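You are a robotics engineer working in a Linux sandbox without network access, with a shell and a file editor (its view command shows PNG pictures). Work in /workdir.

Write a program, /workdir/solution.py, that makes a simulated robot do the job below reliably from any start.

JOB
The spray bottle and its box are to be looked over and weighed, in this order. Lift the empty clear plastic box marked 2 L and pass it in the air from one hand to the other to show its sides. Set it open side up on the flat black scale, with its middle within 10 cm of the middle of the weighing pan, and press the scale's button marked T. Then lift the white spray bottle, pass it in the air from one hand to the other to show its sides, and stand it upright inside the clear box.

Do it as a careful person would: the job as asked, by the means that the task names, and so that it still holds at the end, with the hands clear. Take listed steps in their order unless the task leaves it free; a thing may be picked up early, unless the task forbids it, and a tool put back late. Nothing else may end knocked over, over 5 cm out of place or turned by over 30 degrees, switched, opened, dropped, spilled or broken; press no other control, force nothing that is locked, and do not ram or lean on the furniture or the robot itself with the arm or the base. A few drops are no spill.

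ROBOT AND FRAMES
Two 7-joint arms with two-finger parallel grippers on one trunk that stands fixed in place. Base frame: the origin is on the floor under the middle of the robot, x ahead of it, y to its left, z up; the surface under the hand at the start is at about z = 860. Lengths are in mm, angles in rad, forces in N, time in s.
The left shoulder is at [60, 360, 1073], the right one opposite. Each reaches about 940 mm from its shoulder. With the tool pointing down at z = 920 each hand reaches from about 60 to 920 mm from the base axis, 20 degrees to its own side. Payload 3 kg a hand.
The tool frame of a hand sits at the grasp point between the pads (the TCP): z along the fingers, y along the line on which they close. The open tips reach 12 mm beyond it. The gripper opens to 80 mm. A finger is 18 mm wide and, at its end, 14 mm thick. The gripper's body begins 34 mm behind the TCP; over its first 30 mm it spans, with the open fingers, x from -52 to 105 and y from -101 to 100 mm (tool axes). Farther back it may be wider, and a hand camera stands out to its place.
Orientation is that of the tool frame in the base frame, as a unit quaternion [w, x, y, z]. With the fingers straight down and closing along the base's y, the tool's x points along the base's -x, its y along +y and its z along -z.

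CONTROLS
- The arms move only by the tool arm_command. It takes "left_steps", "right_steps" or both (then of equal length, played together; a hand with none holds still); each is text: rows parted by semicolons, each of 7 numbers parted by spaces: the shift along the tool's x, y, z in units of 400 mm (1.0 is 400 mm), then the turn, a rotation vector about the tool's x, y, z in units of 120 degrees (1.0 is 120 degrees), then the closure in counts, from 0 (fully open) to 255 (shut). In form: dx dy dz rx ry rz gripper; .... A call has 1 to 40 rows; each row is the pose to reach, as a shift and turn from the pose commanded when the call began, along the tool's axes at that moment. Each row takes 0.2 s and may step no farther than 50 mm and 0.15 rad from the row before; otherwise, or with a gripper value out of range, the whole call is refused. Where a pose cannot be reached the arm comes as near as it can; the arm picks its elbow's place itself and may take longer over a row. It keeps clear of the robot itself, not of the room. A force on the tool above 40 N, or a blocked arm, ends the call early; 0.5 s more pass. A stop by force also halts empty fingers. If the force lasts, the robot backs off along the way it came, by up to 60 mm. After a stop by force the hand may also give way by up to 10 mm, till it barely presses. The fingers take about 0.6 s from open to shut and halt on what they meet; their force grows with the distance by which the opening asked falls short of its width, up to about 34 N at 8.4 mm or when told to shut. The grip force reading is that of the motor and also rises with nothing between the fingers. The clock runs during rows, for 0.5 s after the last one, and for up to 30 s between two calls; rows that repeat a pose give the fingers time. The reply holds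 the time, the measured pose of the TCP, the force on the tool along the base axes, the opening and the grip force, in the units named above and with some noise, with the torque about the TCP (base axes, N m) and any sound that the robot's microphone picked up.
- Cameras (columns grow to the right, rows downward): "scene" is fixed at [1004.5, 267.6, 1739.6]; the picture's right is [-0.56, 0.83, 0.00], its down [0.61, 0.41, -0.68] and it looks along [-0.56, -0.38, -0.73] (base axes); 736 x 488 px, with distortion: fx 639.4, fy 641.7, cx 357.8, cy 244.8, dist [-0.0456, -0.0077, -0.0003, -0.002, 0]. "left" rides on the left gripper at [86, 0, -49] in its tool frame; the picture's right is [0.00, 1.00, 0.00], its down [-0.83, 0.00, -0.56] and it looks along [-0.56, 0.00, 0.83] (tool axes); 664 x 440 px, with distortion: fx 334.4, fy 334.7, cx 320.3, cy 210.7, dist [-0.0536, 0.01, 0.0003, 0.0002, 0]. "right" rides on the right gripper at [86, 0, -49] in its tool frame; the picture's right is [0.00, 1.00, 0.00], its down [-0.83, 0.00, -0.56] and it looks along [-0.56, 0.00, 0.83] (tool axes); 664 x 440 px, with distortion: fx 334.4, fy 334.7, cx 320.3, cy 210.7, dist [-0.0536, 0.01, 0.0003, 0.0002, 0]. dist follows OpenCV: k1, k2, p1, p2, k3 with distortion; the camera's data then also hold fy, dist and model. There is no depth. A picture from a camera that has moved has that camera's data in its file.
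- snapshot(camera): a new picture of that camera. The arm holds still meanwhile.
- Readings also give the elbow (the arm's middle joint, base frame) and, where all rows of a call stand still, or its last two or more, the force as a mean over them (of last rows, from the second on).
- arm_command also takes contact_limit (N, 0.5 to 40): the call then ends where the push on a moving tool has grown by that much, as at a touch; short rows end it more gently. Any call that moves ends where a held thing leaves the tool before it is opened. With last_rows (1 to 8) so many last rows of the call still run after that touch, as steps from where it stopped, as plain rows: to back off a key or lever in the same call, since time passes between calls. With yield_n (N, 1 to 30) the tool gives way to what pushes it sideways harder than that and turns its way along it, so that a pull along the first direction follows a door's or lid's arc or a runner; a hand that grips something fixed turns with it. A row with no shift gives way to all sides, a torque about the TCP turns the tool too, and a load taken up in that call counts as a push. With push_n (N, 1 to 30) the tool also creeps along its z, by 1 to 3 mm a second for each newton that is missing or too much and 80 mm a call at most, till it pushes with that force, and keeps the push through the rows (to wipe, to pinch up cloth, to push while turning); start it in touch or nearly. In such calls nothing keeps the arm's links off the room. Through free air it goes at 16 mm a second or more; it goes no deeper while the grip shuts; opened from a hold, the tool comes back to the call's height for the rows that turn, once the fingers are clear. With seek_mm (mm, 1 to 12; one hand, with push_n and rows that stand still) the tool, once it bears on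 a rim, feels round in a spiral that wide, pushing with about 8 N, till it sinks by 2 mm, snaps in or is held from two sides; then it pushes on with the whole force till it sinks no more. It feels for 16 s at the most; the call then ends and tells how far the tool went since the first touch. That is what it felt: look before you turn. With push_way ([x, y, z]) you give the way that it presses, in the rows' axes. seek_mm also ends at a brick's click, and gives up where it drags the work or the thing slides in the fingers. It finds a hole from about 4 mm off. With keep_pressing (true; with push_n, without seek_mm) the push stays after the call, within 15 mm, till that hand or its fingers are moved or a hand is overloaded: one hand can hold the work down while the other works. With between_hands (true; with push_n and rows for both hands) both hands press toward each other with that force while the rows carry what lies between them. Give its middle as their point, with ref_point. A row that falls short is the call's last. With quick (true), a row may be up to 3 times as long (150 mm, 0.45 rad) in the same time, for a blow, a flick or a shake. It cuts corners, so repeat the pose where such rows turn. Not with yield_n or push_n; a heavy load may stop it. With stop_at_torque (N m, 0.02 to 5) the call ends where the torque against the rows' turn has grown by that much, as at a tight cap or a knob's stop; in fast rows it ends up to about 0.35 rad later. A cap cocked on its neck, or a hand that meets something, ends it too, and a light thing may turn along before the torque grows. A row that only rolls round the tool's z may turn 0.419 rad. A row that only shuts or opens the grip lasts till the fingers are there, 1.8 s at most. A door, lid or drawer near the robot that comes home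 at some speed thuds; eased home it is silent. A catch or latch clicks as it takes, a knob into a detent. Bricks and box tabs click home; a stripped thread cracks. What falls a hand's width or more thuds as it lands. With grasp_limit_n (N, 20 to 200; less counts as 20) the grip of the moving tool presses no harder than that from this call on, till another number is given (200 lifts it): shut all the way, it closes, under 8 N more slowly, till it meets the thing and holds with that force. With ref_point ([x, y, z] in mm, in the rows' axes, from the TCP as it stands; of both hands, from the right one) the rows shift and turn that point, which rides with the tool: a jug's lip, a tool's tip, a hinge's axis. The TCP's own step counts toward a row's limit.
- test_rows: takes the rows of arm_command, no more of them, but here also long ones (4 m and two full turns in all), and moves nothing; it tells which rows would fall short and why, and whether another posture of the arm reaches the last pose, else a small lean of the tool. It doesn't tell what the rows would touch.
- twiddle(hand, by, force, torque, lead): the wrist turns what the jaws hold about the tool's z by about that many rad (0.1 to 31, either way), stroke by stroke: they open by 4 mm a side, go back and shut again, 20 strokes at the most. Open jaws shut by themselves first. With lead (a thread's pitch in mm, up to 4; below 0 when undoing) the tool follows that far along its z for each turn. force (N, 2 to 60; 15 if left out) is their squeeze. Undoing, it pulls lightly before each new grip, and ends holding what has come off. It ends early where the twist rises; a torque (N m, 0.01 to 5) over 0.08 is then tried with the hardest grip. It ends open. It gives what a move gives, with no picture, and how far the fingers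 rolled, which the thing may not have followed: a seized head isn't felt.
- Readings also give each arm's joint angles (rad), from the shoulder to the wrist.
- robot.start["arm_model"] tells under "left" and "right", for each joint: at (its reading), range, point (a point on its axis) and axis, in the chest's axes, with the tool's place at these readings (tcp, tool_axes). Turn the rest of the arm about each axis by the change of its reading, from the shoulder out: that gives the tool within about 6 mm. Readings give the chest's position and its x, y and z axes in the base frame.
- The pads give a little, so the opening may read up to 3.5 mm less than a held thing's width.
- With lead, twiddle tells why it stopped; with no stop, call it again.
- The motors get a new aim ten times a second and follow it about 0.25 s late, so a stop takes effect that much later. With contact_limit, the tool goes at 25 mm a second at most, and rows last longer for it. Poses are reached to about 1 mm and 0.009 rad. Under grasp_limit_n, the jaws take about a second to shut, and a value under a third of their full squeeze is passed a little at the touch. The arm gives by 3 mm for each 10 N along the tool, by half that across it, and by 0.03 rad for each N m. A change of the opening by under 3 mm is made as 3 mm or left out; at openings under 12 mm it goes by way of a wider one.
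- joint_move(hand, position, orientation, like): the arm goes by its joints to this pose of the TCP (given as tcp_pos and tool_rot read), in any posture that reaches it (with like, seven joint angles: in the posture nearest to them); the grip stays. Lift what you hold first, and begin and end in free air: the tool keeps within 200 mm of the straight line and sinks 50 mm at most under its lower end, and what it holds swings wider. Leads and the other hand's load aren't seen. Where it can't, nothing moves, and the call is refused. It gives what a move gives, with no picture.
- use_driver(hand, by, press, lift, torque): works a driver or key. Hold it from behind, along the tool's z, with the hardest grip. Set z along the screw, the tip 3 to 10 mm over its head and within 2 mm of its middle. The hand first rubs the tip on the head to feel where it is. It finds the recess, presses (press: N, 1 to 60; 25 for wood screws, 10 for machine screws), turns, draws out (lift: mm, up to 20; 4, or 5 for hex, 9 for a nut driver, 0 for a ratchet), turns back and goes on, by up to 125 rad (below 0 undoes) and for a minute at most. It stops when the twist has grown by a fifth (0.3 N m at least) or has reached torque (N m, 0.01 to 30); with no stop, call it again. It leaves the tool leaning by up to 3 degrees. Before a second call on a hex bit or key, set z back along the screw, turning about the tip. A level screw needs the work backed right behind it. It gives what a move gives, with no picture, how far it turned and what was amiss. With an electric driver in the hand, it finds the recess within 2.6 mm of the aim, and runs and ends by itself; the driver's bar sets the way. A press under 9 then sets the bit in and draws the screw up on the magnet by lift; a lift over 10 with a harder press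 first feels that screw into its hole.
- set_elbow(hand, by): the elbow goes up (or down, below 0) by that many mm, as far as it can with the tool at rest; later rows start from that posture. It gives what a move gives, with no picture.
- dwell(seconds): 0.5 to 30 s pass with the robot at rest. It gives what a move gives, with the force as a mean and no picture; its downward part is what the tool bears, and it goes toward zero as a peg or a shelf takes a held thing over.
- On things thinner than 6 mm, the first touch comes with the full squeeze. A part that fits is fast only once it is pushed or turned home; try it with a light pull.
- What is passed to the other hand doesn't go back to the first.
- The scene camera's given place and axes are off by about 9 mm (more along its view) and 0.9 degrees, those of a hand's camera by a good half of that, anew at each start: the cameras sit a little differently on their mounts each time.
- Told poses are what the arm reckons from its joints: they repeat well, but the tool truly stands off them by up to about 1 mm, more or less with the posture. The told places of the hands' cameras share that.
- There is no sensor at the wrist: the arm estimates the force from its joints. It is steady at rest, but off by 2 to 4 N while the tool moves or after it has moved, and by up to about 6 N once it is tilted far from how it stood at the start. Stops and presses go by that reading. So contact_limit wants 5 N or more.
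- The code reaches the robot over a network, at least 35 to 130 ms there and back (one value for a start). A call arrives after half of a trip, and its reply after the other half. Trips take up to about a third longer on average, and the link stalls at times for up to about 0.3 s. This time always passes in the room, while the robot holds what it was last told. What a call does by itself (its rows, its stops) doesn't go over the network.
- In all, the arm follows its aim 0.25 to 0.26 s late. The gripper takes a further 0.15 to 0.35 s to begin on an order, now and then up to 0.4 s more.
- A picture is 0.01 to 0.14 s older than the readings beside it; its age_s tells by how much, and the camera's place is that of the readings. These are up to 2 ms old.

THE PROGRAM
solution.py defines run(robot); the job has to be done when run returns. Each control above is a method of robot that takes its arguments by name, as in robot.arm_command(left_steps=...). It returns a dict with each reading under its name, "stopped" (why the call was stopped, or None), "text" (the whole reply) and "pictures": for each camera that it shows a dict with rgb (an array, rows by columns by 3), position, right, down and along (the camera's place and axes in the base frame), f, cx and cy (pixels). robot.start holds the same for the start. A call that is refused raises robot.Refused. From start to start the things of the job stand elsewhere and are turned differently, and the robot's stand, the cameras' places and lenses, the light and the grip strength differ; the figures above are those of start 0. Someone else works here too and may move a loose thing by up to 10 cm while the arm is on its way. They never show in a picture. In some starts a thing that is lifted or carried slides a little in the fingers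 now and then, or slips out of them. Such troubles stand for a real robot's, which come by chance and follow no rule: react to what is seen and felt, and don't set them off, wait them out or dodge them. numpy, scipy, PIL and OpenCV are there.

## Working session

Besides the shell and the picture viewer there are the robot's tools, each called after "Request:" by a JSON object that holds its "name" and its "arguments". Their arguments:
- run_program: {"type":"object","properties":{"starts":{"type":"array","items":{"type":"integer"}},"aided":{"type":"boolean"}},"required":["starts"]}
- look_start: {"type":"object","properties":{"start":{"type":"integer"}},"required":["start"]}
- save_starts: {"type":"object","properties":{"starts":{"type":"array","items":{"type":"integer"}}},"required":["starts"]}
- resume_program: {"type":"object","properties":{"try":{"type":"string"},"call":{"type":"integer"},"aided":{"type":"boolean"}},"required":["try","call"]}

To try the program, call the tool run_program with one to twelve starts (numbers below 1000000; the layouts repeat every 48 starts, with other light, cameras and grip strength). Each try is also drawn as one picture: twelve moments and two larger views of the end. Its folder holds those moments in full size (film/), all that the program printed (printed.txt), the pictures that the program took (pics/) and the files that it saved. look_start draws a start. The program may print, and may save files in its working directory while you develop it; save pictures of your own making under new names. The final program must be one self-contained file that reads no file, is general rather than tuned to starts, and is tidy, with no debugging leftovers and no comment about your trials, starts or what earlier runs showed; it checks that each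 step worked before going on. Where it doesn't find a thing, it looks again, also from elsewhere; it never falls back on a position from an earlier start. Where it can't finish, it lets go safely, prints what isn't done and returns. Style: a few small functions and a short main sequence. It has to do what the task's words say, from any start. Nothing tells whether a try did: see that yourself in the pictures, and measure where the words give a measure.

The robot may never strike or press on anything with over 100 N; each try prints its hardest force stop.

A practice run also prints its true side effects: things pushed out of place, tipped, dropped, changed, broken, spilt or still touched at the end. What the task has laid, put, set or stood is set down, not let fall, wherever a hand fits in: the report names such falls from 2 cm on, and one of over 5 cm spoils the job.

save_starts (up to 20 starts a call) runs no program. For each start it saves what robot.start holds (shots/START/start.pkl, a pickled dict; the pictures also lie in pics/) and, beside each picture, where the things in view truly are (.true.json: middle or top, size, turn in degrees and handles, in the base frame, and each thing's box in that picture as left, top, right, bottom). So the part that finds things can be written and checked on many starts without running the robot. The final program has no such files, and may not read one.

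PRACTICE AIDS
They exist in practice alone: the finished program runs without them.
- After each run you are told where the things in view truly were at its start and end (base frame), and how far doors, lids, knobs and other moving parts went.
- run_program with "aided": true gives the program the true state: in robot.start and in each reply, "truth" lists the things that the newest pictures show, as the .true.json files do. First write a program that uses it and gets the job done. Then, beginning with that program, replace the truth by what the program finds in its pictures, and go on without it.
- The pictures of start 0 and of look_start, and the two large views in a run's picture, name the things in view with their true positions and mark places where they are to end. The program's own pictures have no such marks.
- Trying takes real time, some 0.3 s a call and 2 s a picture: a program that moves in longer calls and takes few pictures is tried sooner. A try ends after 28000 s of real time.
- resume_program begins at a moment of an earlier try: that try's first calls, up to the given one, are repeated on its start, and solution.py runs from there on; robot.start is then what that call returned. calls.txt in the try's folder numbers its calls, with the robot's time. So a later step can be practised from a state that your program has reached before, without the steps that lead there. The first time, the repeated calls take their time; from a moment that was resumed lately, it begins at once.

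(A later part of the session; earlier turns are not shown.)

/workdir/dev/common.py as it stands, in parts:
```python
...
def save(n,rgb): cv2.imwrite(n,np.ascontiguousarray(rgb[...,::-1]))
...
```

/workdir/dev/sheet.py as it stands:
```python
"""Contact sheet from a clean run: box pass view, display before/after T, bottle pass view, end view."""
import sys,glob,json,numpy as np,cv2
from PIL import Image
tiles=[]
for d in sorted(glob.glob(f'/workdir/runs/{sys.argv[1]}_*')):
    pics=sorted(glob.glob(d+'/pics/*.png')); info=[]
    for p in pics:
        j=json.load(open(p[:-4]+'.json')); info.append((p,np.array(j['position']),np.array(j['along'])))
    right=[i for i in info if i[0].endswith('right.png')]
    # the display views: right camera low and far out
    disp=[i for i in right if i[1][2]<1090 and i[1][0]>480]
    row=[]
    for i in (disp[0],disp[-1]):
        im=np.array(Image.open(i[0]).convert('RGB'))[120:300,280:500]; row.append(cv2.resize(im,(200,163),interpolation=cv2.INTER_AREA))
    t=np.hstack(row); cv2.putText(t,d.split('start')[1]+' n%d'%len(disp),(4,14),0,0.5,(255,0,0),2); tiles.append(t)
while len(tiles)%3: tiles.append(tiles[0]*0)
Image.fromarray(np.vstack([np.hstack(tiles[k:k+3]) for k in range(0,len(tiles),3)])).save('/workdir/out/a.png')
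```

```bash
cd /workdir && cat dev/main.py | sed -n 1,450p
```

```text
"""Pass the clear box from hand to hand, tare it on the scale, then pass the spray bottle and stand it in the box.

Poses are 4x4 matrices in the base frame, lengths are in mm and headings in degrees.
"""
from collections import namedtuple
from itertools import combinations

import cv2
import numpy as np
from numpy.linalg import inv, norm
from scipy.ndimage import gaussian_filter1d
from scipy.optimize import least_squares
from scipy.spatial.transform import Rotation

HANDS = ("left", "right")
OTHER = {"left": "right", "right": "left"}
SIDE = {"left": 1, "right": -1}
TABLE = 860.0
TRAVEL = 1270.0         # height at which a hand clears everything on the table
LOW = 45                # height at which things are carried over the bare table
PAN, BOX_FLOOR = 18, 4  # heights over the foot of the scale and of the box
REACH = 60              # pixels searched on either side of an expected edge
SEEN = 0.33             # edge support from which an outline counts as found


class Trouble(Exception):
    """A step did not work out and has to be tried again."""


# ---------------------------------------------------------------- geometry

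def frame(point=(0, 0, 0), turn=(0, 0, 0)):
    """Pose from a point and a rotation vector."""
    pose = np.eye(4)
    pose[:3, :3], pose[:3, 3] = Rotation.from_rotvec(np.radians(turn)).as_matrix(), point
    return pose


def level(point, yaw=0):
    return frame(point, (0, 0, yaw))


def tool(point, yaw=0, lean=0, roll=0):
    """Hand pose with the fingers down, then leaning toward the heading yaw and rolled sideways."""
    return level(point, yaw) @ frame(turn=(0, -lean, 0)) @ frame(turn=(roll, 0, 0)) @ frame(turn=(0, 180, 0))


def place(pose, points):
    return np.asarray(points, float) @ pose[:3, :3].T + pose[:3, 3]


def raised(pose, by):
    return frame((0, 0, by)) @ pose


def backed(pose, by):
    return pose @ frame((0, 0, -by))


def turn_of(pose):
    return np.degrees(Rotation.from_matrix(pose[:3, :3]).as_rotvec())


def heading(vector):
    return np.degrees(np.arctan2(vector[1], vector[0]))


def wrap(angle):
    return (angle + 180) % 360 - 180


def near(a, b, mm, degrees):
    return norm(a[:3, 3] - b[:3, 3]) < mm and norm(turn_of(inv(a) @ b)) < degrees


def facing(box, yaw):
    """Of the two equal poses of the box, the one whose long axis points nearer to yaw."""
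    return box if abs(wrap(heading(box[:, 0]) - yaw)) <= 90 else box @ level((0, 0, 0), 180)


def viewpoint(point, yaw, pitch, distance):
    """Hand pose whose camera looks at a point along the heading yaw, pitched down."""
    return tool(point, yaw, 56 - pitch) @ frame((0.56 * distance - 86, 0, 49 - 0.83 * distance))


def wrist(hand, pose):
    """Heading of a hand pose, unwrapped about the middle of the wrist's range, and its offset from that middle."""
    middle = heading(pose[:2, 3] - (60, 360 * SIDE[hand])) - 45 * SIDE[hand]
    offset = wrap(heading(pose[:, 1]) - 90 - middle)
    return middle + offset, offset


def between(hand, a, b, share):
    """Pose on the way from a to b, turning the way round that the wrist allows."""
    u, v = wrist(hand, a)[0], wrist(hand, b)[0]
    lean_a, lean_b = inv(level(a[:3, 3], u)) @ a, inv(level(b[:3, 3], v)) @ b
    point = a[:3, 3] + (b[:3, 3] - a[:3, 3]) * share
    return level(point, u + (v - u) * share) @ lean_a @ frame(turn=turn_of(inv(lean_a) @ lean_b) * share)


# ---------------------------------------------------------------- the things

def slab(half_x, half_y, radius, heights, x=0, y=0):
    """Corners of a rounded rectangle at each of the heights."""
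    arc = np.radians(np.concatenate([np.linspace(a, a + 90, 5) for a in (0, 90, 180, 270)]))
    signs = np.repeat([(1, 1), (-1, 1), (-1, -1), (1, -1)], 5, axis=0)
    outline = signs * (half_x - radius, half_y - radius) + radius * np.c_[np.cos(arc), np.sin(arc)] + (x, y)
    return np.vstack([np.c_[outline, np.full(20, z)] for z in heights])


def prism(profile, half_y):
    return np.array([(x, y, z) for x, z in profile for y in (-half_y, half_y)], float)


def ring(half_x, half_y, radius, height, x=0):
    """Evenly spaced points round a rounded rectangle."""
    corners = slab(half_x, half_y, radius, [height, height], x)[:21]
    along = np.r_[0, np.cumsum(norm(np.diff(corners, axis=0), axis=1))]
    return np.column_stack([np.interp(np.arange(0, along[-1], 14), along, c) for c in corners.T])


# Weights on the logarithms of red, green and blue by which a part stands out from what is round it.
PALE, TEAL, DARK, LIGHT = (-0.5, 0, 1.5), (-1, 0.5, 0.5), (-1, 0, 0), (0, 1, 0)

# parts: convex pieces with their colours. probes: (cue, points at one height, weight) for the coarse search,
# which tries the yaws. floors: the heights at which it can come to stand.
Thing = namedtuple("Thing", "name parts probes yaws floors")
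BOX = Thing("box",
            [(slab(126, 85, 48, [74, 82]), PALE), (np.vstack([slab(99, 61, 30, [1]), slab(114, 74, 36, [74])]), PALE),
             (slab(116, 46, 7, [27, 74]), PALE)],
            [("pale", ring(121, 81, 42, 82), 1), ("pale", ring(128, 88, 48, 82), -1)],
            range(0, 180, 4), (TABLE, TABLE + PAN))
SCALE = Thing("scale",  # the origin lies under the middle of the pan
              [(np.vstack([slab(106.5, 80.5, 20, [7], -19.5), slab(109.5, 83.5, 20, [PAN], -19.5)]), DARK),
               (slab(12.5, 30.3, 1, [PAN], -103.5), LIGHT)],
              [("dark", ring(105.5, 79.5, 16, PAN, -19.5), 1), ("dark", ring(113.5, 87.5, 24, PAN, -19.5), -1),
               ("dark", ring(9, 27, 2, PAN, -103.5), -0.5)],
              range(0, 360, 4), (TABLE,))
BOTTLE = Thing("bottle",  # x points along the nozzle
               [(np.vstack([slab(52, 29, 28, [3, 95]), slab(46, 26, 25, [118]), slab(18, 16, 16, [170])]), PALE),
                (slab(14, 14, 14, [170, 207]), PALE), (slab(16, 16, 16, [207, 226]), TEAL),
                (prism([(-35, 238), (-30, 257), (-22, 265), (45, 269), (47, 249), (15, 238), (-15, 236)], 11), PALE),
                (prism([(-35, 238), (-37, 228), (-33, 225), (-15, 236)], 11), PALE),
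                (slab(6, 7.5, 2, [252, 267], 53), TEAL)],
               [("teal", [(0, 0, 216)], 0.6), ("teal", [(53, 0, 260)], 0.6), ("teal", [(41, 0, 225)], 0.2),
                ("white", [(x, 0, 258) for x in (-20, 0, 20, 38)], 0.4), ("white", [(0, 0, 185)], 0.1),
                ("white", [(-20, 0, 135), (20, 0, 135)], 0.2)],
               range(0, 360, 8), (TABLE, TABLE + PAN + BOX_FLOOR))
FALLEN = Thing("bottle",  # lying on a flat side: the origin is under its foot, and x points to its head
               [(corners[:, [2, 0, 1]] + (0, 0, 28), colour) for corners, colour in BOTTLE.parts[:3]],
               [("pale", ring(55, 48, 25, 28, 58), 1), ("pale", ring(62, 56, 30, 28, 58), -1),
                ("teal", [(216, 0, 36)], 0.6), ("white", [(x, 0, 40) for x in (150, 185, 253)], 0.4)],
               range(0, 360, 6), (TABLE,))
BUTTON = (-104, -55, 21)

# pose: the hand in the thing's frame. widths: the openings that a good hold gives.
# play: how far the thing may shift along and turn about the hand's axes while it is held.
Grasp = namedtuple("Grasp", "thing pose widths play")
WALL_PLAY, HEAD_PLAY = (5, 2, 5, 2, 3, 2), (4, 0.7, 4, 0.3, 3, 0.3)
BOX_END = Grasp(BOX, tool((116, 0, 53), -90, 0, -12), (1.2, 24), WALL_PLAY)
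BOX_SIDE = Grasp(BOX, tool((-35, 70, 58), 0, 0, -12), (1.2, 9), WALL_PLAY)
# The bottle hangs steadily only from its head, so both hands share that when it is passed.
HEAD_TOP = [Grasp(BOTTLE, tool((0, 0, 246), yaw), (19, 29), HEAD_PLAY) for yaw in (0, 180)]
HEAD_FRONT = Grasp(BOTTLE, tool((19, 0, 251), 180, 25), (19, 29), HEAD_PLAY)
HEAD_BACK = Grasp(BOTTLE, tool((-17, 0, 249), 0, 70), (19, 29), HEAD_PLAY)
NECK = Grasp(FALLEN, tool((182, 0, 27)), (24, 44), HEAD_PLAY)


# ---------------------------------------------------------------- seeing

def sample(image, pixels, mode=cv2.INTER_LINEAR):
    return cv2.remap(image, np.float32(pixels), None, mode)


def table_grid(cell, height=TABLE):
    x, y = np.mgrid[250:1020:cell, -820:700:cell]
    return np.dstack([x, y, np.full(x.shape, height)])


class View:
    """A picture of a hand camera, with the hand's own fingers masked out."""

    def __init__(self, hand, picture, tcp, opening, mount):
        self.hand, self.tcp, self.opening, self.told = hand, tcp, opening, np.eye(4)
        self.told[:3] = np.column_stack([picture[key] for key in ("right", "down", "along", "position")])
        self.lens = (picture["f"], picture["fy"]), (picture["cx"], picture["cy"]), picture["dist"]
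        self.log = cv2.GaussianBlur(np.log(np.float32(picture["rgb"]) + 20), (0, 0), 0.8)
        self.seat(mount)

    def seat(self, mount):
        """Apply the correction for how the camera sits on its mount."""
        self.pose, self.clear = self.told @ mount, np.ones(self.log.shape[:2], np.float32)
        half = self.opening / 2
        finger = np.vstack([slab(11, 10, 1, [14], y=half + 8), slab(13, 24, 1, [-34], y=half + 22)])
        for side in (1, -1):
            self.hide(place(self.tcp, finger * (1, side, 1)))

    def hide(self, points):
        cv2.fillConvexPoly(self.clear, cv2.convexHull(np.int32(self.project(points))), 0)

    def project(self, points):
        focal, centre, dist = self.lens
        local = place(inv(self.pose), points)
        flat = np.clip(local[..., :2] / np.maximum(local[..., 2:], 1e-3), -1.6, 1.6)
        r2 = (flat ** 2).sum(-1, keepdims=True)
        return np.float32(flat * (1 + dist[0] * r2 + dist[1] * r2 ** 2) * focal + centre)

    def cue(self, name):
        """Map of a colour, or of the inner (+) and outer (-) sides of pale or dark edges."""
        red, green, blue = self.log.transpose(2, 0, 1)
        if name == "teal":
            found = np.clip(np.minimum(green - red, blue - red + 0.1) * 5 - 0.75, 0, 1) * (abs(blue - green) < 0.35)
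        elif name == "white":
            found = np.clip((blue - red + 0.35) * 6, 0, 1) * np.clip((red - 4.3) * 3, 0, 1) - 0.3
        else:
            shade = self.log @ np.float32(PALE if name == "pale" else DARK)
            found = np.tanh((shade - cv2.GaussianBlur(shade, (0, 0), 5)) * 12)
        return np.float32(found * self.clear)


def table_texture(view, grid):
    """The table top as if seen from straight above, and where the view covers it."""
    pixels = view.project(grid)
    grey = sample(view.log.mean(2), pixels)
    covered = cv2.erode(np.uint8(sample(view.clear, pixels) > 0.99), np.ones((41, 41), np.uint8))
    return cv2.GaussianBlur(grey, (0, 0), 0.7) - cv2.GaussianBlur(grey, (0, 0), 6), covered


def matches(first, second):
    """Pairs of cells at which two table textures show the same mark."""
    shared = np.pad((first[1] & second[1])[45:-45, 45:-45], 45)
    corners = cv2.goodFeaturesToTrack(np.clip(first[0], -0.1, 0.1), 250, 0.002, 14, mask=shared, blockSize=9)
    pairs = []
    for col, row in [] if corners is None else np.int32(corners[:, 0]):
        patch, area = first[0][row - 14:row + 15, col - 14:col + 15], second[0][row - 44:row + 45, col - 44:col + 45]
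        score = cv2.matchTemplate(area, patch, cv2.TM_CCOEFF_NORMED)
        i, j = np.unravel_index(score.argmax(), score.shape)
        if score[i, j] > 0.7 and 0 < i < 60 and 0 < j < 60:
            cuts = score[i - 1:i + 2, j], score[i, j - 1:j + 2]
            fine = [(c - a) / (4 * b - 2 * a - 2 * c + 1e-9) for a, b, c in cuts]
            pairs.append([(row, col, 0), (row + i - 30 + fine[0], col + j - 30 + fine[1], 0)])
    return np.reshape(pairs, (-1, 2, 3))


def calibrate(views):
    """Mount corrections of both cameras that make all views agree about the marks on the table."""
    grid = table_grid(1)
    textures = {view: table_texture(view, grid) for view in views}
    pairs = []
    for both in combinations(views, 2):
        marks = matches(*map(textures.get, both)) + grid[0, 0]
        pairs.append([(view, place(inv(view.pose), marks[:, k])) for k, view in enumerate(both)])

    def mounts(x):
        return {hand: frame(part[:3], part[3:]) for hand, part in zip(HANDS, x.reshape(2, 6))}

    def misses(x):
        out, mount = [x / np.tile([12, 12, 12, 1, 1, 1], 2)], mounts(x)
        for pair in pairs:
            spots, slopes = [], []
            for view, rays in pair:
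                camera = view.told @ mount[view.hand]
                rays = rays @ camera[:3, :3].T
                slopes.append((rays[:, 0] + 1j * rays[:, 1]) / rays[:, 2])
                spots.append(complex(*camera[:2, 3]) + slopes[-1] * (TABLE - camera[2, 3]))
            # A mark above the table misses only along the parallax, so its miss across it still counts.
            miss = (spots[0] - spots[1]) * np.exp(-1j * np.angle(slopes[0] - slopes[1]))
            out += [miss.real, miss.imag]
        return np.concatenate(out)

    x = np.zeros(12)
    for scale, loss in ((6, "cauchy"), (3, "cauchy"), (1.5, "cauchy"), (0.7, "arctan")):
        x = least_squares(misses, x, loss=loss, f_scale=scale).x
    if np.mean(abs(misses(x)) < 0.5) < 0.2:
        raise Trouble("the cameras disagree about the table")
    return mounts(x)


def candidates(views, thing, height, cell=3):
    """The likeliest poses of a thing that stands at the given height."""
    cues = {name: [view.cue(name) for view in views] for name in {probe[0] for probe in thing.probes}}
    layers = []
    for name, points, weight in thing.probes:
        grid = table_grid(cell, height + points[0][2])
        layer = sum(sample(cue, view.project(grid)) for view, cue in zip(views, cues[name]))
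        layers += [(layer * weight / len(points), point) for point in points]
    peaks = []
    for yaw in thing.yaws:
        turn = level((0, 0, 0), yaw)[:2, :3] / cell
        score = sum(np.roll(layer, -np.int32(np.round(turn @ point)), (0, 1)) for layer, point in layers)
        peaks.append((score.max(), level((*grid.reshape(-1, 3)[score.argmax(), :2], height), yaw)))
    poses = []
    for _, pose in sorted(peaks, key=lambda peak: -peak[0]):
        if not any(near(pose, other, 20, 14) for other in poses):
            poses.append(pose)
    return poses[:4]


def edges(view, parts, pose):
    """How outline points shift with the pose, the edge strength along their normals, and the share in view."""
    labels, rows = np.zeros_like(view.clear), []
    far_first = sorted(parts, key=lambda p: (p[1] != DARK, -norm(place(pose, p[0].mean(0)) - view.pose[:3, 3])))
    for label, (corners, colour) in enumerate(far_first, 1):
        pixels = view.project(place(pose, corners))
        hull = cv2.convexHull(pixels, returnPoints=False)[:, 0]
        cv2.fillConvexPoly(labels, np.int32(np.round(pixels[hull])), label)
        for a, b in zip(hull, np.roll(hull, -1)):
            du, dv = pixels[b] - pixels[a]
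            length = np.hypot(du, dv)
            count = int(length / (3 if colour == TEAL else 6) + 0.6)
            spots = [corners[a] + (corners[b] - corners[a]) * (i + 0.5) / count for i in range(count)]
            rows += [(*spot, dv / length, -du / length, label, *colour) for spot in spots]
    if not rows:
        return np.zeros((0, 6)), np.zeros((0, 2 * REACH + 1)), 0
    points, normals, label, colour = np.split(np.array(rows), [3, 5, 6], axis=1)
    pixels = view.project(place(pose, points))
    lines = pixels[:, None] + normals[:, None] * np.arange(-REACH - 1, REACH + 2)[:, None]
    inner, outer = sample(labels, lines[:, [REACH - 1, REACH + 3]], cv2.INTER_NEAREST).T
    clear = sample(view.clear, lines) > 0.99
    visible = (inner == label[:, 0]) & ((outer == 0) | (colour != PALE).any(1)) & clear[:, REACH + 1]
    shade = (sample(view.log, lines) * colour[:, None]).sum(2)
    strength = np.tanh(8 * np.maximum(shade[:, :-2] - shade[:, 2:], 0)) * clear[:, :-2] * clear[:, 2:]
    shifts = [((view.project(place(pose @ frame(d[:3], d[3:]), points)) - pixels) * normals).sum(1) for d in np.eye(6)]
    return np.column_stack(shifts)[visible], strength[visible], clear[:, REACH + 1].mean()


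def support(strength):
    """How much stronger the edges are on an outline than beside it."""
    on, *beside = (strength[:, REACH + k - 2:REACH + k + 3].max(1).mean() for k in (0, -24, -16, -9, 9, 16, 24))
    return on - np.mean(beside)


def fit(views, thing, pose, spread=(9, 9, 0, 0, 0, 8), about=None):
    """Lay a thing's outline on the edges in the views; gives its pose, its support, and that in the fullest view.

    spread is how far it may have shifted along and turned about the axes of the frame about.
    """
    about = pose if about is None else about
    own = inv(about) @ pose
    parts = [(place(own, corners), colour) for corners, colour in thing.parts]
    random, spread = np.random.default_rng(0), np.add(spread, 1e-4)
    scatter, moved = np.diag(spread ** 2), np.zeros(6)
    for blur in (7, 6, 5, 4, 3, 2.5, 2, 1.5, 1, 1, 1):
        found = [edges(view, parts, about) for view in views]
        shifts, strength = (np.vstack([each[k] for each in found]) for k in (0, 1))
        if len(shifts) < 45:
            return pose, 0, 0
        soft = gaussian_filter1d(strength, blur) * max(1, blur / 1.5)
        tries = random.multivariate_normal(np.zeros(6), scatter, 1500)
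        columns = np.clip(np.int32(np.round(tries @ shifts.T)) + REACH, 0, 2 * REACH)
        score = soft[np.arange(len(soft)), columns].mean(1) - 0.003 * (((moved + tries) / spread) ** 2).sum(1)
        best = tries[np.argsort(-score)[:50]]
        step = best.mean(0)
        scatter, moved = 1.8 * np.cov(best.T) + np.outer(step, step) / 2, moved + step
        about = about @ frame(step[:3], step[3:])
    return about @ own, support(strength), max(support(rows) * share ** 2 for _, rows, share in found if len(rows))


def lies_at(views, thing, known):
    """The refined pose of a thing if the views show it about where it was known, else None."""
    pose, backing, _ = fit(views, thing, known)
    return pose if backing > SEEN and near(pose, known, 14, 10) else None


def detect(views, thing, heights):
    """The pose of a standing thing anywhere in the views, or None."""
    fits = [fit(views, thing, pose) for height in heights if views for pose in candidates(views, thing, height)]
    pose, overall, fullest = max(fits, key=lambda f: f[1] + f[2], default=(None, 0, 0))
    return pose if overall > SEEN + 0.05 and fullest > SEEN + 0.12 else None


def bare_spot(views, wish):
    """The place near the wished one where the table is most evenly coloured."""
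    disc = np.vstack([ring(r, r, r, 0) for r in range(10, 100, 15)])

    def clutter(spot):
        seen = [(view, view.project(spot + disc[None])) for view in views]
        spreads = [np.std(sample(view.log, pixels) @ PALE) for view, pixels in seen if sample(view.clear, pixels).all()]
        return min(spreads, default=0.3) + norm(spot - wish) / 500

    return min((wish + (x, y, 0) for x in (-40, 0, 40) for y in (-80, -40, 0, 40, 80)), key=clutter)


def head_moved(before, after, bottle):
    """Whether two views of the hand that holds the bottle differ where its neck and head should be."""
    for corners, _ in BOTTLE.parts[1:]:
        after.hide(place(bottle, corners))
    change = (after.log - before.log)[after.clear < before.clear]
    return np.mean(abs(change - np.median(change, 0)).max(1) > 0.25) > 0.3


def shows_weight(view, scale):
    """Whether the display has a figure in its first place, which is blank at zero."""
    face = np.array([[(x, y, PAN) for y in range(-25, 26)] for x in range(-112, -94)])
    shade = sample(view.log, view.project(place(scale, face)))[..., 1]
    return np.percentile(shade, 80) - np.percentile(shade[:, -7:], 15) > 0.15


# ---------------------------------------------------------------- moving

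class Rig:
    """The robot, with what is known about the things and the job."""

    def __init__(self, robot):
        self.robot, self.state = robot, dict(robot.start)
        self.aim = {hand: self.tcp(hand) for hand in HANDS}
        self.closure = dict.fromkeys(HANDS, 0)
        self.mount = dict.fromkeys(HANDS, np.eye(4))
        self.held = {}   # hand -> Grasp
        self.hold = {}   # hand -> its pose in the frame of the held thing, as last seen
        self.width = {}  # hand -> its opening when it took hold
        self.at = {}     # name of a thing -> where it last stood
        self.aside = {}  # hand -> a place within its reach where the bottle is out of the way
        self.lost = []   # names of things that slipped out and have to be looked for
        self.done = set()

    def tcp(self, hand):
        pose = frame(self.state[hand + "_tcp_pos"])
        pose[:3, :3] = Rotation.from_quat(np.roll(self.state[hand + "_tool_rot"], -1)).as_matrix()
        return pose

    def carried(self, hand):
        return self.tcp(hand) @ inv(self.hold[hand])

    def view(self, hand):
        picture = self.robot.snapshot(camera=hand)["pictures"][hand]
        return View(hand, picture, self.tcp(hand), self.state[hand + "_opening"], self.mount[hand])

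    def send(self, paths, **options):
        """Play hand poses as rows; tells whether they ran to their end."""
        for hand, path in paths.items():
            steps = [inv(self.aim[hand]) @ pose for pose in path]
            rows = [" ".join(f"{v:.5f}" for v in (*step[:3, 3] / 400, *turn_of(step) / 120)) for step in steps]
            options[hand + "_steps"] = ";".join(f"{row} {self.closure[hand]}" for row in rows)
        self.state.update(self.robot.arm_command(**options))
        for hand, path in paths.items():
            arrived = not self.state["stopped"] and near(self.tcp(hand), path[-1], 3, 1.2)
            self.aim[hand] = path[-1] if arrived else self.tcp(hand)
        for hand, grasp in list(self.held.items()):
            if self.state[hand + "_opening"] < grasp.widths[0] * 0.7:
                self.at[grasp.thing.name] = self.carried(hand)
                self.lost.append(self.held.pop(hand).thing.name)
                raise Trouble(f"the {grasp.thing.name} slipped out of the {hand} hand")
        return not self.state["stopped"]

    def move(self, goals, step=40, exact=(), **options):
        """Take hands to poses in eased rows. The exact hands have to arrive; only a contact limit may stop the move."""
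        if all(near(self.aim[hand], goal, 1, 0.3) for hand, goal in goals.items()):
            return
        size = 0
```

```bash
cd /workdir && cat dev/main.py | sed -n 450,900p
```

```text
        size = 0
        for hand, goal in goals.items():
            way = [between(hand, self.aim[hand], goal, share) for share in np.linspace(0, 1, 9)]
            for part in (inv(a) @ b for a, b in zip(way, way[1:])):
                size = max(size, 8 * norm(part[:3, 3]) / step, 8 * norm(turn_of(part)) / 7.3)
        count = int(np.ceil(size)) + 4
        pace = np.minimum(np.minimum(np.arange(1, count + 1), np.arange(count, 0, -1)), 3)
        shares = np.cumsum(pace) / pace.sum()
        calls = [{hand: [between(hand, self.aim[hand], goal, share) for share in shares[k:k + 22]]
                  for hand, goal in goals.items()} for k in range(0, count, 22)]
        if not all(self.send(paths, **options) for paths in calls) and "contact_limit" not in options:
            raise Trouble(self.state["stopped"])
        for hand in exact:
            if not near(self.tcp(hand), goals[hand], 9, 4):
                raise Trouble(f"the {hand} hand did not get to its place")

    def jaws(self, hand, opening):
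        if opening:
            self.held.pop(hand, None)
        self.closure[hand] = round(255 * (1 - opening / 80))
        self.send({hand: [self.aim[hand]] * 4})

    def close_on(self, hand, grasp, pose):
        """Go gently from just behind a grasp onto the thing at this pose and take hold of it."""
        self.move({hand: pose @ grasp.pose}, 15, [hand], contact_limit=14)
        self.jaws(hand, 0)
        if not grasp.widths[0] < self.state[hand + "_opening"] < grasp.widths[1]:
            raise Trouble(f"the {hand} hand missed the {grasp.thing.name}")
        self.held[hand], self.hold[hand], self.width[hand] = grasp, grasp.pose, self.state[hand + "_opening"]

    def carry(self, hand, pose, step=28, **options):
        """Take what the hand holds to a pose. If it tips on the way, it prises the fingers apart."""
        self.move({hand: pose @ self.hold[hand]}, step, [] if options else [hand], **options)
        if self.state[hand + "_opening"] > self.width[hand] + 3:
            raise Trouble(f"the {self.held[hand].thing.name} has tipped in the {hand} hand")

    def lift(self, hand, height):
        """Raise what the hand holds to at least this height over the table."""
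        self.carry(hand, raised(self.carried(hand), max(0, TABLE + height - self.carried(hand)[2, 3])), 20)

    def let_go(self, hand, opening=80):
        if self.closure[hand]:
            self.jaws(hand, opening)
        self.move({hand: raised(backed(self.aim[hand], 110), 10)}, 25)

    def rise(self, hand):
        if self.aim[hand][2, 3] < TRAVEL - 60:
            self.move({hand: raised(self.aim[hand], TRAVEL - self.aim[hand][2, 3])})

    def rest(self, hand):
        self.rise(hand)
        self.closure[hand] = 0
        self.move({hand: tool((440, 370 * SIDE[hand], TRAVEL + 30))})

    def withdraw(self):
        """Bring the empty hands away from whatever they are at."""
        hands = [hand for hand in HANDS if hand not in self.held]
        for hand in hands:
            if self.aim[hand][2, 3] < TRAVEL - 5:
                self.let_go(hand)
        for hand in hands:
            self.rest(hand)


# ---------------------------------------------------------------- skills

STATIONS = [((480, 330, 1260), -50, -12), ((470, 230, 1310), 0, -18), ((520, 210, 1230), 45, -12),
            ((560, 480, 1330), -20, -15), ((600, 180, 1340), -30, -5), ((400, 260, 1360), 15, -25)]


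def look_round(rig, stations):
    """Views of the empty hands from stations over the table, mirrored for the right hand."""
    hands, views = [hand for hand in HANDS if hand not in rig.held], []
    for hand in hands:
        rig.rise(hand)
    for (x, y, z), yaw, lean in stations:
        rig.move({hand: tool((x, y * SIDE[hand], z), yaw * SIDE[hand], lean) for hand in hands})
        views += [rig.view(hand) for hand in hands]
    return views


def look_over(rig, pose):
    """A view onto the surroundings of a pose, by the nearest empty hand."""
    rig.withdraw()
    hand = max(set(HANDS) - set(rig.held), key=lambda hand: SIDE[hand] * pose[1, 3])
    way = pose[:2, 3] - (60, 300 * SIDE[hand])
    lean = heading((420, norm(way) - 350)) - 34
    rig.move({hand: level((60, 300 * SIDE[hand], 0), heading(way)) @ tool((430, 0, 1320), 0, lean)})
    return [rig.view(hand)]


def find(rig, thing, views=()):
    """Find a thing: in the given views, from above its last place, or by looking round."""
    last = rig.at.get(thing.name)
    for look in (lambda: views, lambda: [] if last is None else look_over(rig, last),
                 lambda: look_round(rig, STATIONS[:3]), lambda: look_round(rig, STATIONS[3:])):
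        pose = detect(look(), thing, (TABLE,) if last is None else thing.floors)
        if pose is not None:
            rig.at[thing.name] = pose
            return
    raise Trouble(f"the {thing.name} is not to be seen anywhere")


def still_there(rig, thing, views):
    """Whether the views show a thing where it was last known. Either way its pose is brought up to date."""
    pose = lies_at(views, thing, rig.at[thing.name])
    if pose is None:
        find(rig, thing, views)
        return False
    rig.at[thing.name] = pose
    return True


def check_hold(rig, hand, views):
    """Measure in the views whether the thing sits as taken, has slid or has tipped; tells whether they show it."""
    grasp, tcp = rig.held[hand], rig.tcp(hand)
    guesses = (0, 1), (0, (3, 1, 3, 1, 4, 1)), (0, (1, 2, 2, 4, 1, 1)), (-24, (1, 2, 2, 4, 1, 1))
    fits = [fit(views, grasp.thing, tcp @ frame(turn=(tip, 0, 0)) @ inv(rig.hold[hand]),
                np.multiply(grasp.play, slack), tcp) for tip, slack in guesses]
    pose, backing, _ = next(each for each in fits if each[1] > max(other[1] for other in fits) - 0.04)
    if backing > SEEN:
        rig.hold[hand] = inv(pose) @ tcp
    if not near(rig.hold[hand], grasp.pose, 35, 13):
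        raise Trouble(f"the {grasp.thing.name} hangs askew in the {hand} hand")
    return backing > SEEN


def hold_at(rig, hand, pose, watch):
    """Take the thing to a pose and have the other hand see how it sits, from the viewpoint watch or beside it."""
    rig.carry(hand, pose)
    for turn in (0, 15, 30):
        rig.move({OTHER[hand]: pose @ level((0, 0, 0), turn * SIDE[hand]) @ inv(pose) @ watch})
        views = [rig.view(OTHER[hand])]
        if check_hold(rig, hand, views):
            return views
    raise Trouble(f"the {rig.held[hand].thing.name} is not to be seen in the {hand} hand")


def lift_off(rig, hand, pose):
    """Lift the thing just taken at this pose; tells whether it is the bottle and has slid in the fingers."""
    before = rig.view(hand)
    rig.carry(hand, raised(pose, LOW), 12)
    return rig.held[hand].thing is BOTTLE and head_moved(before, rig.view(hand), rig.carried(hand))


def pick(rig, hand, choose, watched=False):
    """Lift a thing by the grasp that choose gives for its place, looking again on the way in case it is moved.

    A pick is watched by the other hand where the hand's own camera cannot take in the whole thing.
    """
    watcher, retaken = OTHER[hand] if watched else hand, False
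    rig.rise(watcher)
    for yaw in (70, 90, 50, 80):
        grasp, pose = choose()
        name, close_by = grasp.thing.name, backed(pose @ grasp.pose, 120)
        rig.at[name], watch = pose, viewpoint(place(pose, (0, 0, 100)), yaw * SIDE[hand], 45, 450)
        rig.rise(hand)
        for stage in (raised(close_by, TRAVEL - close_by[2, 3]), close_by, backed(close_by, -65)):
            rig.move({hand: stage, watcher: watch} if watched else {hand: stage})
            if not still_there(rig, grasp.thing, [rig.view(watcher)]):
                break
        else:
            rig.close_on(hand, grasp, rig.at[name])
            if not lift_off(rig, hand, rig.at[name]) or retaken:
                return rig.rest(OTHER[hand])
            print(f"The {name} slid in the {hand} hand and is taken anew.")
            set_down(rig, hand, rig.at[name])
            retaken = True
    raise Trouble(f"the {name} keeps being elsewhere than it was seen")


def hand_over(rig, giver, grasp, pose, watch):
    """Pass the thing in the air; the taker has it once the giver's fingers are open."""
    taker = OTHER[giver]
    rig.lift(giver, pose[2, 3] - TABLE)
    hold_at(rig, giver, pose, watch)
    rig.move({taker: backed(rig.carried(giver) @ grasp.pose, 90)}, exact=[taker])
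    rig.close_on(taker, grasp, rig.carried(giver))
    rig.jaws(giver, 80)


def set_down(rig, hand, pose, opening=80):
    """Lower the thing until it bears on what is under it, and let go. It bears early if it has slid in the fingers."""
    name = rig.held[hand].thing.name
    for limit, early in ((6, 6), (9, LOW)):
        rig.carry(hand, raised(pose, -12), 6, contact_limit=limit)
        if rig.carried(hand)[2, 3] < pose[2, 3] + early:
            rig.at[name] = pose
            return rig.let_go(hand, opening)
    rig.carry(hand, raised(rig.carried(hand), 40), 15)
    raise Trouble(f"something is in the way under the {name}")


def put_down(rig, hand, goal):
    """Take the bottle to a goal on the table, over the box if that is in the way."""
    box = rig.at["box"]
    gaps = norm(np.linspace(rig.carried(hand)[:2, 3], goal[:2, 3]) - box[:2, 3], axis=1)
    crosses = gaps.min() < np.clip(gaps[0] - 5, 100, 200)
    rig.lift(hand, box[2, 3] - TABLE + 125 if crosses else LOW)
    rig.carry(hand, raised(goal, rig.carried(hand)[2, 3] - TABLE))
    rig.carry(hand, raised(goal, LOW), 20)
    set_down(rig, hand, goal)


def shift_bottle(rig, hand):
    """Unless it stands about there, move the bottle by its head to its place on that hand's side."""
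    def choose():
        def cost(grasp):
            (start, off_start), (end, off_end) = (wrist(hand, p @ grasp.pose) for p in (rig.at["bottle"], goal))
            return abs(end - start) + 1000 * (max(abs(off_start), abs(off_end)) > 150)
        return min(HEAD_TOP, key=cost), rig.at["bottle"]

    goal = rig.aside[hand]
    if not near(rig.at["bottle"], goal, 110, 25):
        pick(rig, hand, choose)
        put_down(rig, hand, goal)
        still_there(rig, BOTTLE, [rig.view(hand)])


def stand_up(rig, hand):
    """Take the fallen bottle by its neck and tip it up over its foot, turning it to where the wrist has room."""
    find(rig, FALLEN)
    rig.withdraw()
    rig.jaws(hand, 56)
    pick(rig, hand, lambda: (NECK, rig.at["bottle"]))
    turn = -30 * SIDE[hand] - wrist(hand, rig.at["bottle"])[1]
    for share in np.linspace(0.25, 1, 6):
        pose = rig.at["bottle"] @ level((0, 0, 4), turn * share) @ frame(turn=(0, -90 * share, 0))
        rig.carry(hand, pose, 12)
    set_down(rig, hand, pose)


# ---------------------------------------------------------------- the job

def meeting(rig, thing, height=100):
    """The thing's pose over the bare strip of table in front of the scale, where the hands meet."""
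    y, yaw = (30, 90) if thing is BOX else (-80, 270)
    return level((rig.at["scale"][0, 3] - 290, y, TABLE + height), yaw)


def box_place(rig):
    """The box's pose on the pan: aslant, so that the button stays free and the left hand reaches in lengthwise."""
    return rig.at["scale"] @ level((5, 28, PAN), 125)


def bottle_in_box(rig):
    return norm((rig.at["bottle"] - rig.at["box"])[:2, 3]) < 80


def survey(rig):
    """find the scale, the box and the bottle"""
    rig.mount = dict.fromkeys(HANDS, np.eye(4))
    views = look_round(rig, STATIONS[:4])
    rig.mount = calibrate(views)
    for view in views:
        view.seat(rig.mount[view.hand])
    for thing in (SCALE, BOX, BOTTLE):
        find(rig, thing, views)
    rig.aside["right"] = level(bare_spot(views, rig.at["scale"][:3, 3] - (260, 400, 0)), 250)
    rig.aside["left"] = frame((0, 300, 0)) @ meeting(rig, BOTTLE, 0)


def clear_way(rig):
    """stand the bottle out of the way to the scale"""
    shift_bottle(rig, "right")
    rig.rest("right")


def pass_box(rig):
    """pass the box from the left hand to the right"""
    pick(rig, "left", lambda: (BOX_END, facing(rig.at["box"], 70)), watched=True)
    pose = meeting(rig, BOX)
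    hand_over(rig, "left", BOX_SIDE, pose, viewpoint(place(pose, (-10, 0, 82)), 90, 62, 270))


def set_box(rig):
    """set the box on the scale"""
    rig.withdraw()
    if "right" not in rig.held:
        pick(rig, "right", lambda: (BOX_SIDE, facing(rig.at["box"], 100)), watched=True)
    watch = viewpoint(place(rig.at["scale"], (0, 10, 80)), -52, 42, 500)
    rig.move({"left": watch})
    if not still_there(rig, SCALE, [rig.view("left")]):
        raise Trouble("the scale was not where it had been")
    # A box that tips in the fingers hangs low, so it goes in gentle legs and from the front, where the table is bare.
    front, over = rig.at["scale"] @ level((-195, 20, 100), 92), raised(box_place(rig), 70)
    for share in np.linspace(0, 1, 4):
        rig.carry("right", between("right", front, over, share), contact_limit=14)
    hold_at(rig, "right", over, watch)
    set_down(rig, "right", box_place(rig), 60)
    check_box(rig, [rig.view("left")])
    rig.rest("left")


def check_box(rig, views):
    """The box has to be at its place on the pan, or it is set and tared anew."""
    still_there(rig, BOX, views)
    rig.at["box"] = facing(rig.at["box"], heading(box_place(rig)[:, 0]))
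    if not near(rig.at["box"], box_place(rig), 25, 12):
        rig.done -= {set_box, press_tare}
        raise Trouble("the box is not at its place on the scale")


def press_tare(rig):
    """press T"""
    def on_button(height):
        return rig.at["scale"] @ tool(np.add(BUTTON, (0, 0, height)), 35, 14) @ frame((-9, 0, -12))

    def display():
        rig.move({"right": backed(on_button(0), 115)})
        view = rig.view("right")
        view.hide(place(rig.at["box"], BOX.parts[1][0]))
        if not still_there(rig, SCALE, [view]):
            check_box(rig, look_over(rig, rig.at["box"]))
            raise Trouble("the scale was not where it had been")
        return shows_weight(view, rig.at["scale"])

    rig.closure["right"] = 255
    weighed = display()
    for depth in (6, 8, 11):
        rig.move({"right": on_button(8)}, 25, ["right"], contact_limit=14)
        rig.move({"right": on_button(-depth)}, 2, contact_limit=3 * depth)
        clicked = "click" in rig.state["text"]
        if not display() and (clicked or weighed):
            return rig.rest("right")
    raise Trouble("the scale did not go to zero")


def pass_bottle(rig):
    """pass the bottle from the right hand to the left"""
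    shift_bottle(rig, "right")
    pick(rig, "right", lambda: (HEAD_FRONT, rig.at["bottle"]))
    rig.carry("right", meeting(rig, BOTTLE, LOW))
    pose = meeting(rig, BOTTLE)
    hand_over(rig, "right", HEAD_BACK, pose, viewpoint(place(pose, (0, 0, 160)), -45, 30, 370))


def stand_bottle(rig):
    """stand the bottle in the box"""
    rig.withdraw()
    if "left" not in rig.held:
        if not bottle_in_box(rig):
            shift_bottle(rig, "left")
        pick(rig, "left", lambda: (HEAD_BACK, rig.at["bottle"]), watched=True)
    rig.lift("left", 140)
    rig.carry("left", frame((0, 100, 0)) @ meeting(rig, BOTTLE, 140))
    watch = viewpoint(place(rig.at["scale"], (0, 30, 190)), 48, 42, 400)
    rig.move({"right": watch})
    check_box(rig, [rig.view("right")])
    rig.move({"right": watch})
    spot = rig.at["box"] @ level((20, 0, BOX_FLOOR), 188)
    views = hold_at(rig, "left", raised(spot, 115), watch)
    if lies_at(views, BOX, rig.at["box"]) is None:
        raise Trouble("the box was not where it had been")
    hold_at(rig, "left", raised(spot, 30), watch)
    set_down(rig, "left", spot)


def check_end(rig):
    """see the bottle upright in the box, with the hands clear"""
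    rig.rest("left")
    rig.move({"right": viewpoint(place(rig.at["scale"], (0, 30, 190)), 48, 42, 400)})
    still_there(rig, BOTTLE, [rig.view("right")])
    if not bottle_in_box(rig):
        rig.done.discard(stand_bottle)
        raise Trouble("the bottle stands outside the box")
    rig.withdraw()


JOB = (survey, clear_way, pass_box, set_box, press_tare, pass_bottle, stand_bottle, check_end)


def free_hands(rig):
    """Put down what is held, the way it was taken so that it settles however it hangs, and clear the hands."""
    rig.withdraw()
    for hand, grasp in list(rig.held.items()):
        rig.hold[hand], rig.width[hand] = grasp.pose, np.inf
        if grasp is NECK:
            set_down(rig, hand, rig.at["bottle"])
        elif grasp.thing is BOX:  # onto the bare strip: straight back, if it is already on its way to the scale
            y = min(rig.carried(hand)[1, 3], meeting(rig, BOX)[1, 3])
            spot = level((rig.at["scale"][0, 3] - 265, y, TABLE), 90)
            rig.carry(hand, raised(spot, LOW), contact_limit=30)
            rig.carry(hand, raised(spot, 5), 2, contact_limit=24)  # eases it flat if it is wedged aslant
            set_down(rig, hand, spot)
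        else:
            in_front = near(rig.carried(hand), meeting(rig, BOTTLE), 60, 20)
            put_down(rig, hand, meeting(rig, BOTTLE, 0) if in_front else rig.aside[hand])
        rig.rest(hand)


def recover(rig):
    """Free the hands and find again what has slipped out; the bottle may have fallen over."""
    free_hands(rig)
    if "box" in rig.lost:
        find(rig, BOX)
    if "bottle" in rig.lost:
        try:
            find(rig, BOTTLE)
        except Trouble:
            stand_up(rig, "left" if pass_bottle in rig.done else "right")
            find(rig, BOTTLE)
    rig.lost.clear()
    rig.withdraw()


def release(rig):
    """Lower what is still held until it bears on anything, and let go there."""
    for hand in list(rig.held):
        rig.move({hand: raised(rig.aim[hand], TABLE - rig.carried(hand)[2, 3])}, 3, contact_limit=14)
        rig.let_go(hand)


def give_up(rig):
    for clear in (free_hands, release):
        try:
            clear(rig)
        except (Trouble, rig.robot.Refused) as why:
            print("Trouble while clearing the hands:", why)
    print("Not done:", "; ".join(step.__doc__ for step in JOB if step not in rig.done))


def run(robot):
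    rig, troubles, unsettled = Rig(robot), 0, False
    while len(rig.done) < len(JOB):
        step = next(step for step in JOB if step not in rig.done)
        try:
            if unsettled:
                recover(rig)
            step(rig)
            rig.done.add(step)
            unsettled = False
        except (Trouble, robot.Refused) as why:
            print(f"Trouble while trying to {step.__doc__}: {why}")
            troubles, unsettled = troubles + 1, True
            if troubles == 8:
                return give_up(rig)
    print("Done: the bottle stands in the tared box on the scale.")
```

```bash
cd /workdir && python3 dev/sheet.py 072 && cp out/a.png out/s072.png && python3 dev/sheet.py 071 && cp out/a.png out/s071.png; cat runs/072_start311/printed.txt; ls runs/072_start311 runs/072_start311/pics | grep -v json
```

```text
Trouble while trying to set the box on the scale: the box hangs askew in the right hand
Trouble while trying to press T: the scale did not go to zero
Trouble while trying to press T: the scale did not go to zero
Trouble while trying to press T: the scale did not go to zero
The bottle slid in the right hand and is taken anew.
Done: the bottle stands in the tared box on the scale.
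runs/072_start311:
calls.txt
film
film.png
pics
printed.txt
solution.py

runs/072_start311/pics:
000_left.png
000_right.png
000_scene.png
005_left.png
006_right.png
008_left.png
009_right.png
012_left.png
013_right.png
015_left.png
016_right.png
019_right.png
021_right.png
023_right.png
027_right.png
029_right.png
037_right.png
041_right.png
044_right.png
046_right.png
050_left.png
058_right.png
071_left.png
078_left.png
094_left.png
096_left.png
099_left.png
101_left.png
104_right.png
109_left.png
115_left.png
120_left.png
124_right.png
128_right.png
133_right.png
138_right.png
145_right.png
149_right.png
154_right.png
159_right.png
165_right.png
170_right.png
174_right.png
179_right.png
186_right.png
190_right.png
195_right.png
199_right.png
201_right.png
203_right.png
206_right.png
209_right.png
215_right.png
217_right.png
219_right.png
222_right.png
225_right.png
231_left.png
242_right.png
244_right.png
246_right.png
253_right.png
```

View /workdir/out/s072.png

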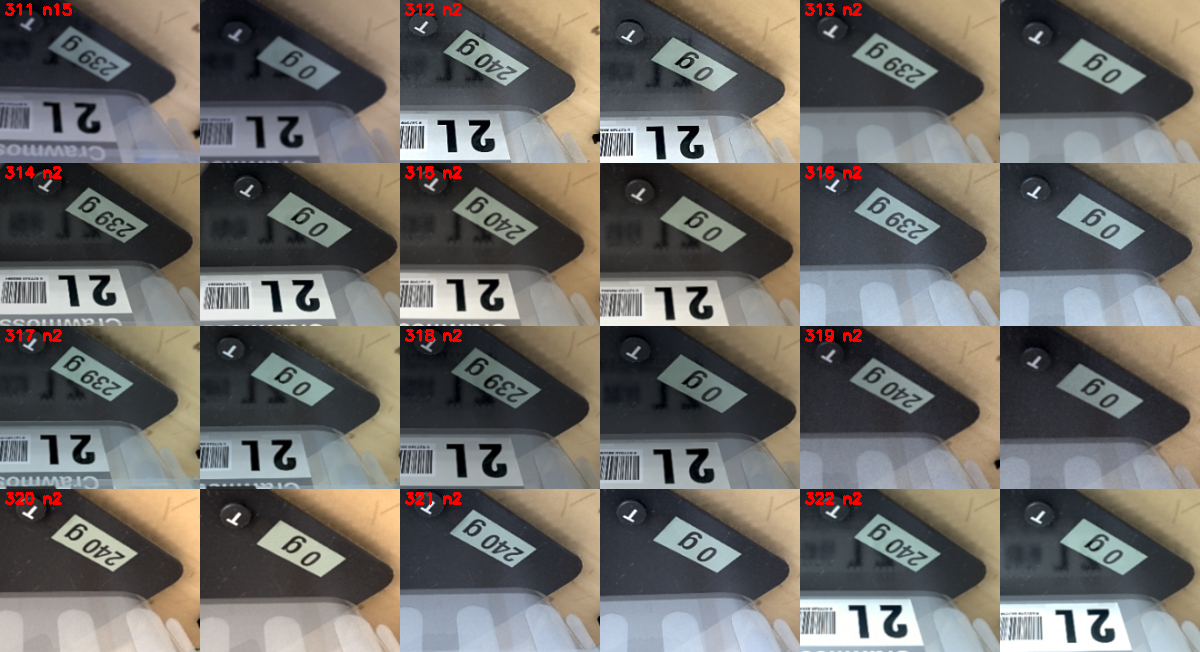

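```bash
cd /workdir && cat > /tmp/d311.py <<'EOF'
import sys; sys.path.insert(0,'/workdir/dev')
import numpy as np, cv2
from PIL import Image
run='072_start311'
ns=['124','128','133','138','145','149','154','159','165','170','174','179','186','190','195']
tiles=[]
for n in ns:
    im=np.array(Image.open(f'/workdir/runs/{run}/pics/{n}_right.png').convert('RGB'))[90:300,250:510].copy()
    cv2.putText(im,n,(4,16),0,0.6,(255,0,0),2); tiles.append(im)
Image.fromarray(np.vstack([np.hstack(tiles[k:k+5]) for k in range(0,15,5)])).save('/workdir/out/a.png')
EOF
python3 /tmp/d311.py; sed -n 118,200p runs/072_start311/calls.txt | cut -c1-200
```

```text
118 274.8 s arm_command
119 276.7 s arm_command
120 276.8 s snapshot
121 281.7 s arm_command
122 284.8 s arm_command
123 286.8 s arm_command
124 286.8 s snapshot
125 291.2 s arm_command
126 294.6 s arm_command
127 296.6 s arm_command
128 296.6 s snapshot
129 298.6 s arm_command
130 301.0 s arm_command
131 303.3 s arm_command
132 305.9 s arm_command
133 309.2 s arm_command
134 309.3 s snapshot
135 314.2 s arm_command
136 316.9 s arm_command
137 318.8 s arm_command
138 318.9 s snapshot
139 323.8 s arm_command
140 327.3 s arm_command
141 329.2 s arm_command
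142 329.3 s snapshot
143 334.1 s arm_command
144 337.5 s arm_command
145 339.5 s arm_command
146 339.5 s snapshot
147 341.5 s arm_command
148 343.9 s arm_command
149 346.1 s arm_command
150 348.6 s arm_command
151 352.0 s arm_command
152 352.0 s snapshot
153 356.9 s arm_command
154 359.7 s arm_command
155 361.7 s arm_command
156 361.7 s snapshot
157 366.6 s arm_command
158 369.8 s arm_command
159 371.7 s arm_command
160 371.8 s snapshot
161 374.6 s arm_command
162 377.3 s arm_command
163 380.9 s arm_command
164 381.0 s snapshot
165 382.8 s arm_command
166 382.8 s snapshot
167 384.7 s arm_command
168 384.7 s snapshot
169 387.7 s arm_command
170 389.8 s arm_command
171 389.9 s snapshot
172 392.0 s arm_command
173 392.1 s snapshot
174 394.4 s arm_command
175 395.7 s arm_command
176 397.6 s arm_command
177 400.0 s arm_command
178 401.6 s arm_command
179 401.6 s snapshot
180 403.4 s arm_command
181 403.5 s snapshot
182 405.3 s arm_command
183 405.4 s snapshot
184 408.4 s arm_command
185 410.5 s arm_command
186 410.6 s snapshot
187 412.7 s arm_command
188 412.8 s snapshot
189 418.5 s arm_command
190 419.4 s arm_command
191 421.3 s arm_command
192 422.9 s arm_command
193 425.8 s arm_command
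194 425.9 s snapshot
195 429.3 s arm_command
196 433.6 s arm_command
197 435.9 s arm_command
198 437.9 s arm_command
199 441.0 s arm_command
200 445.0 s arm_command
```

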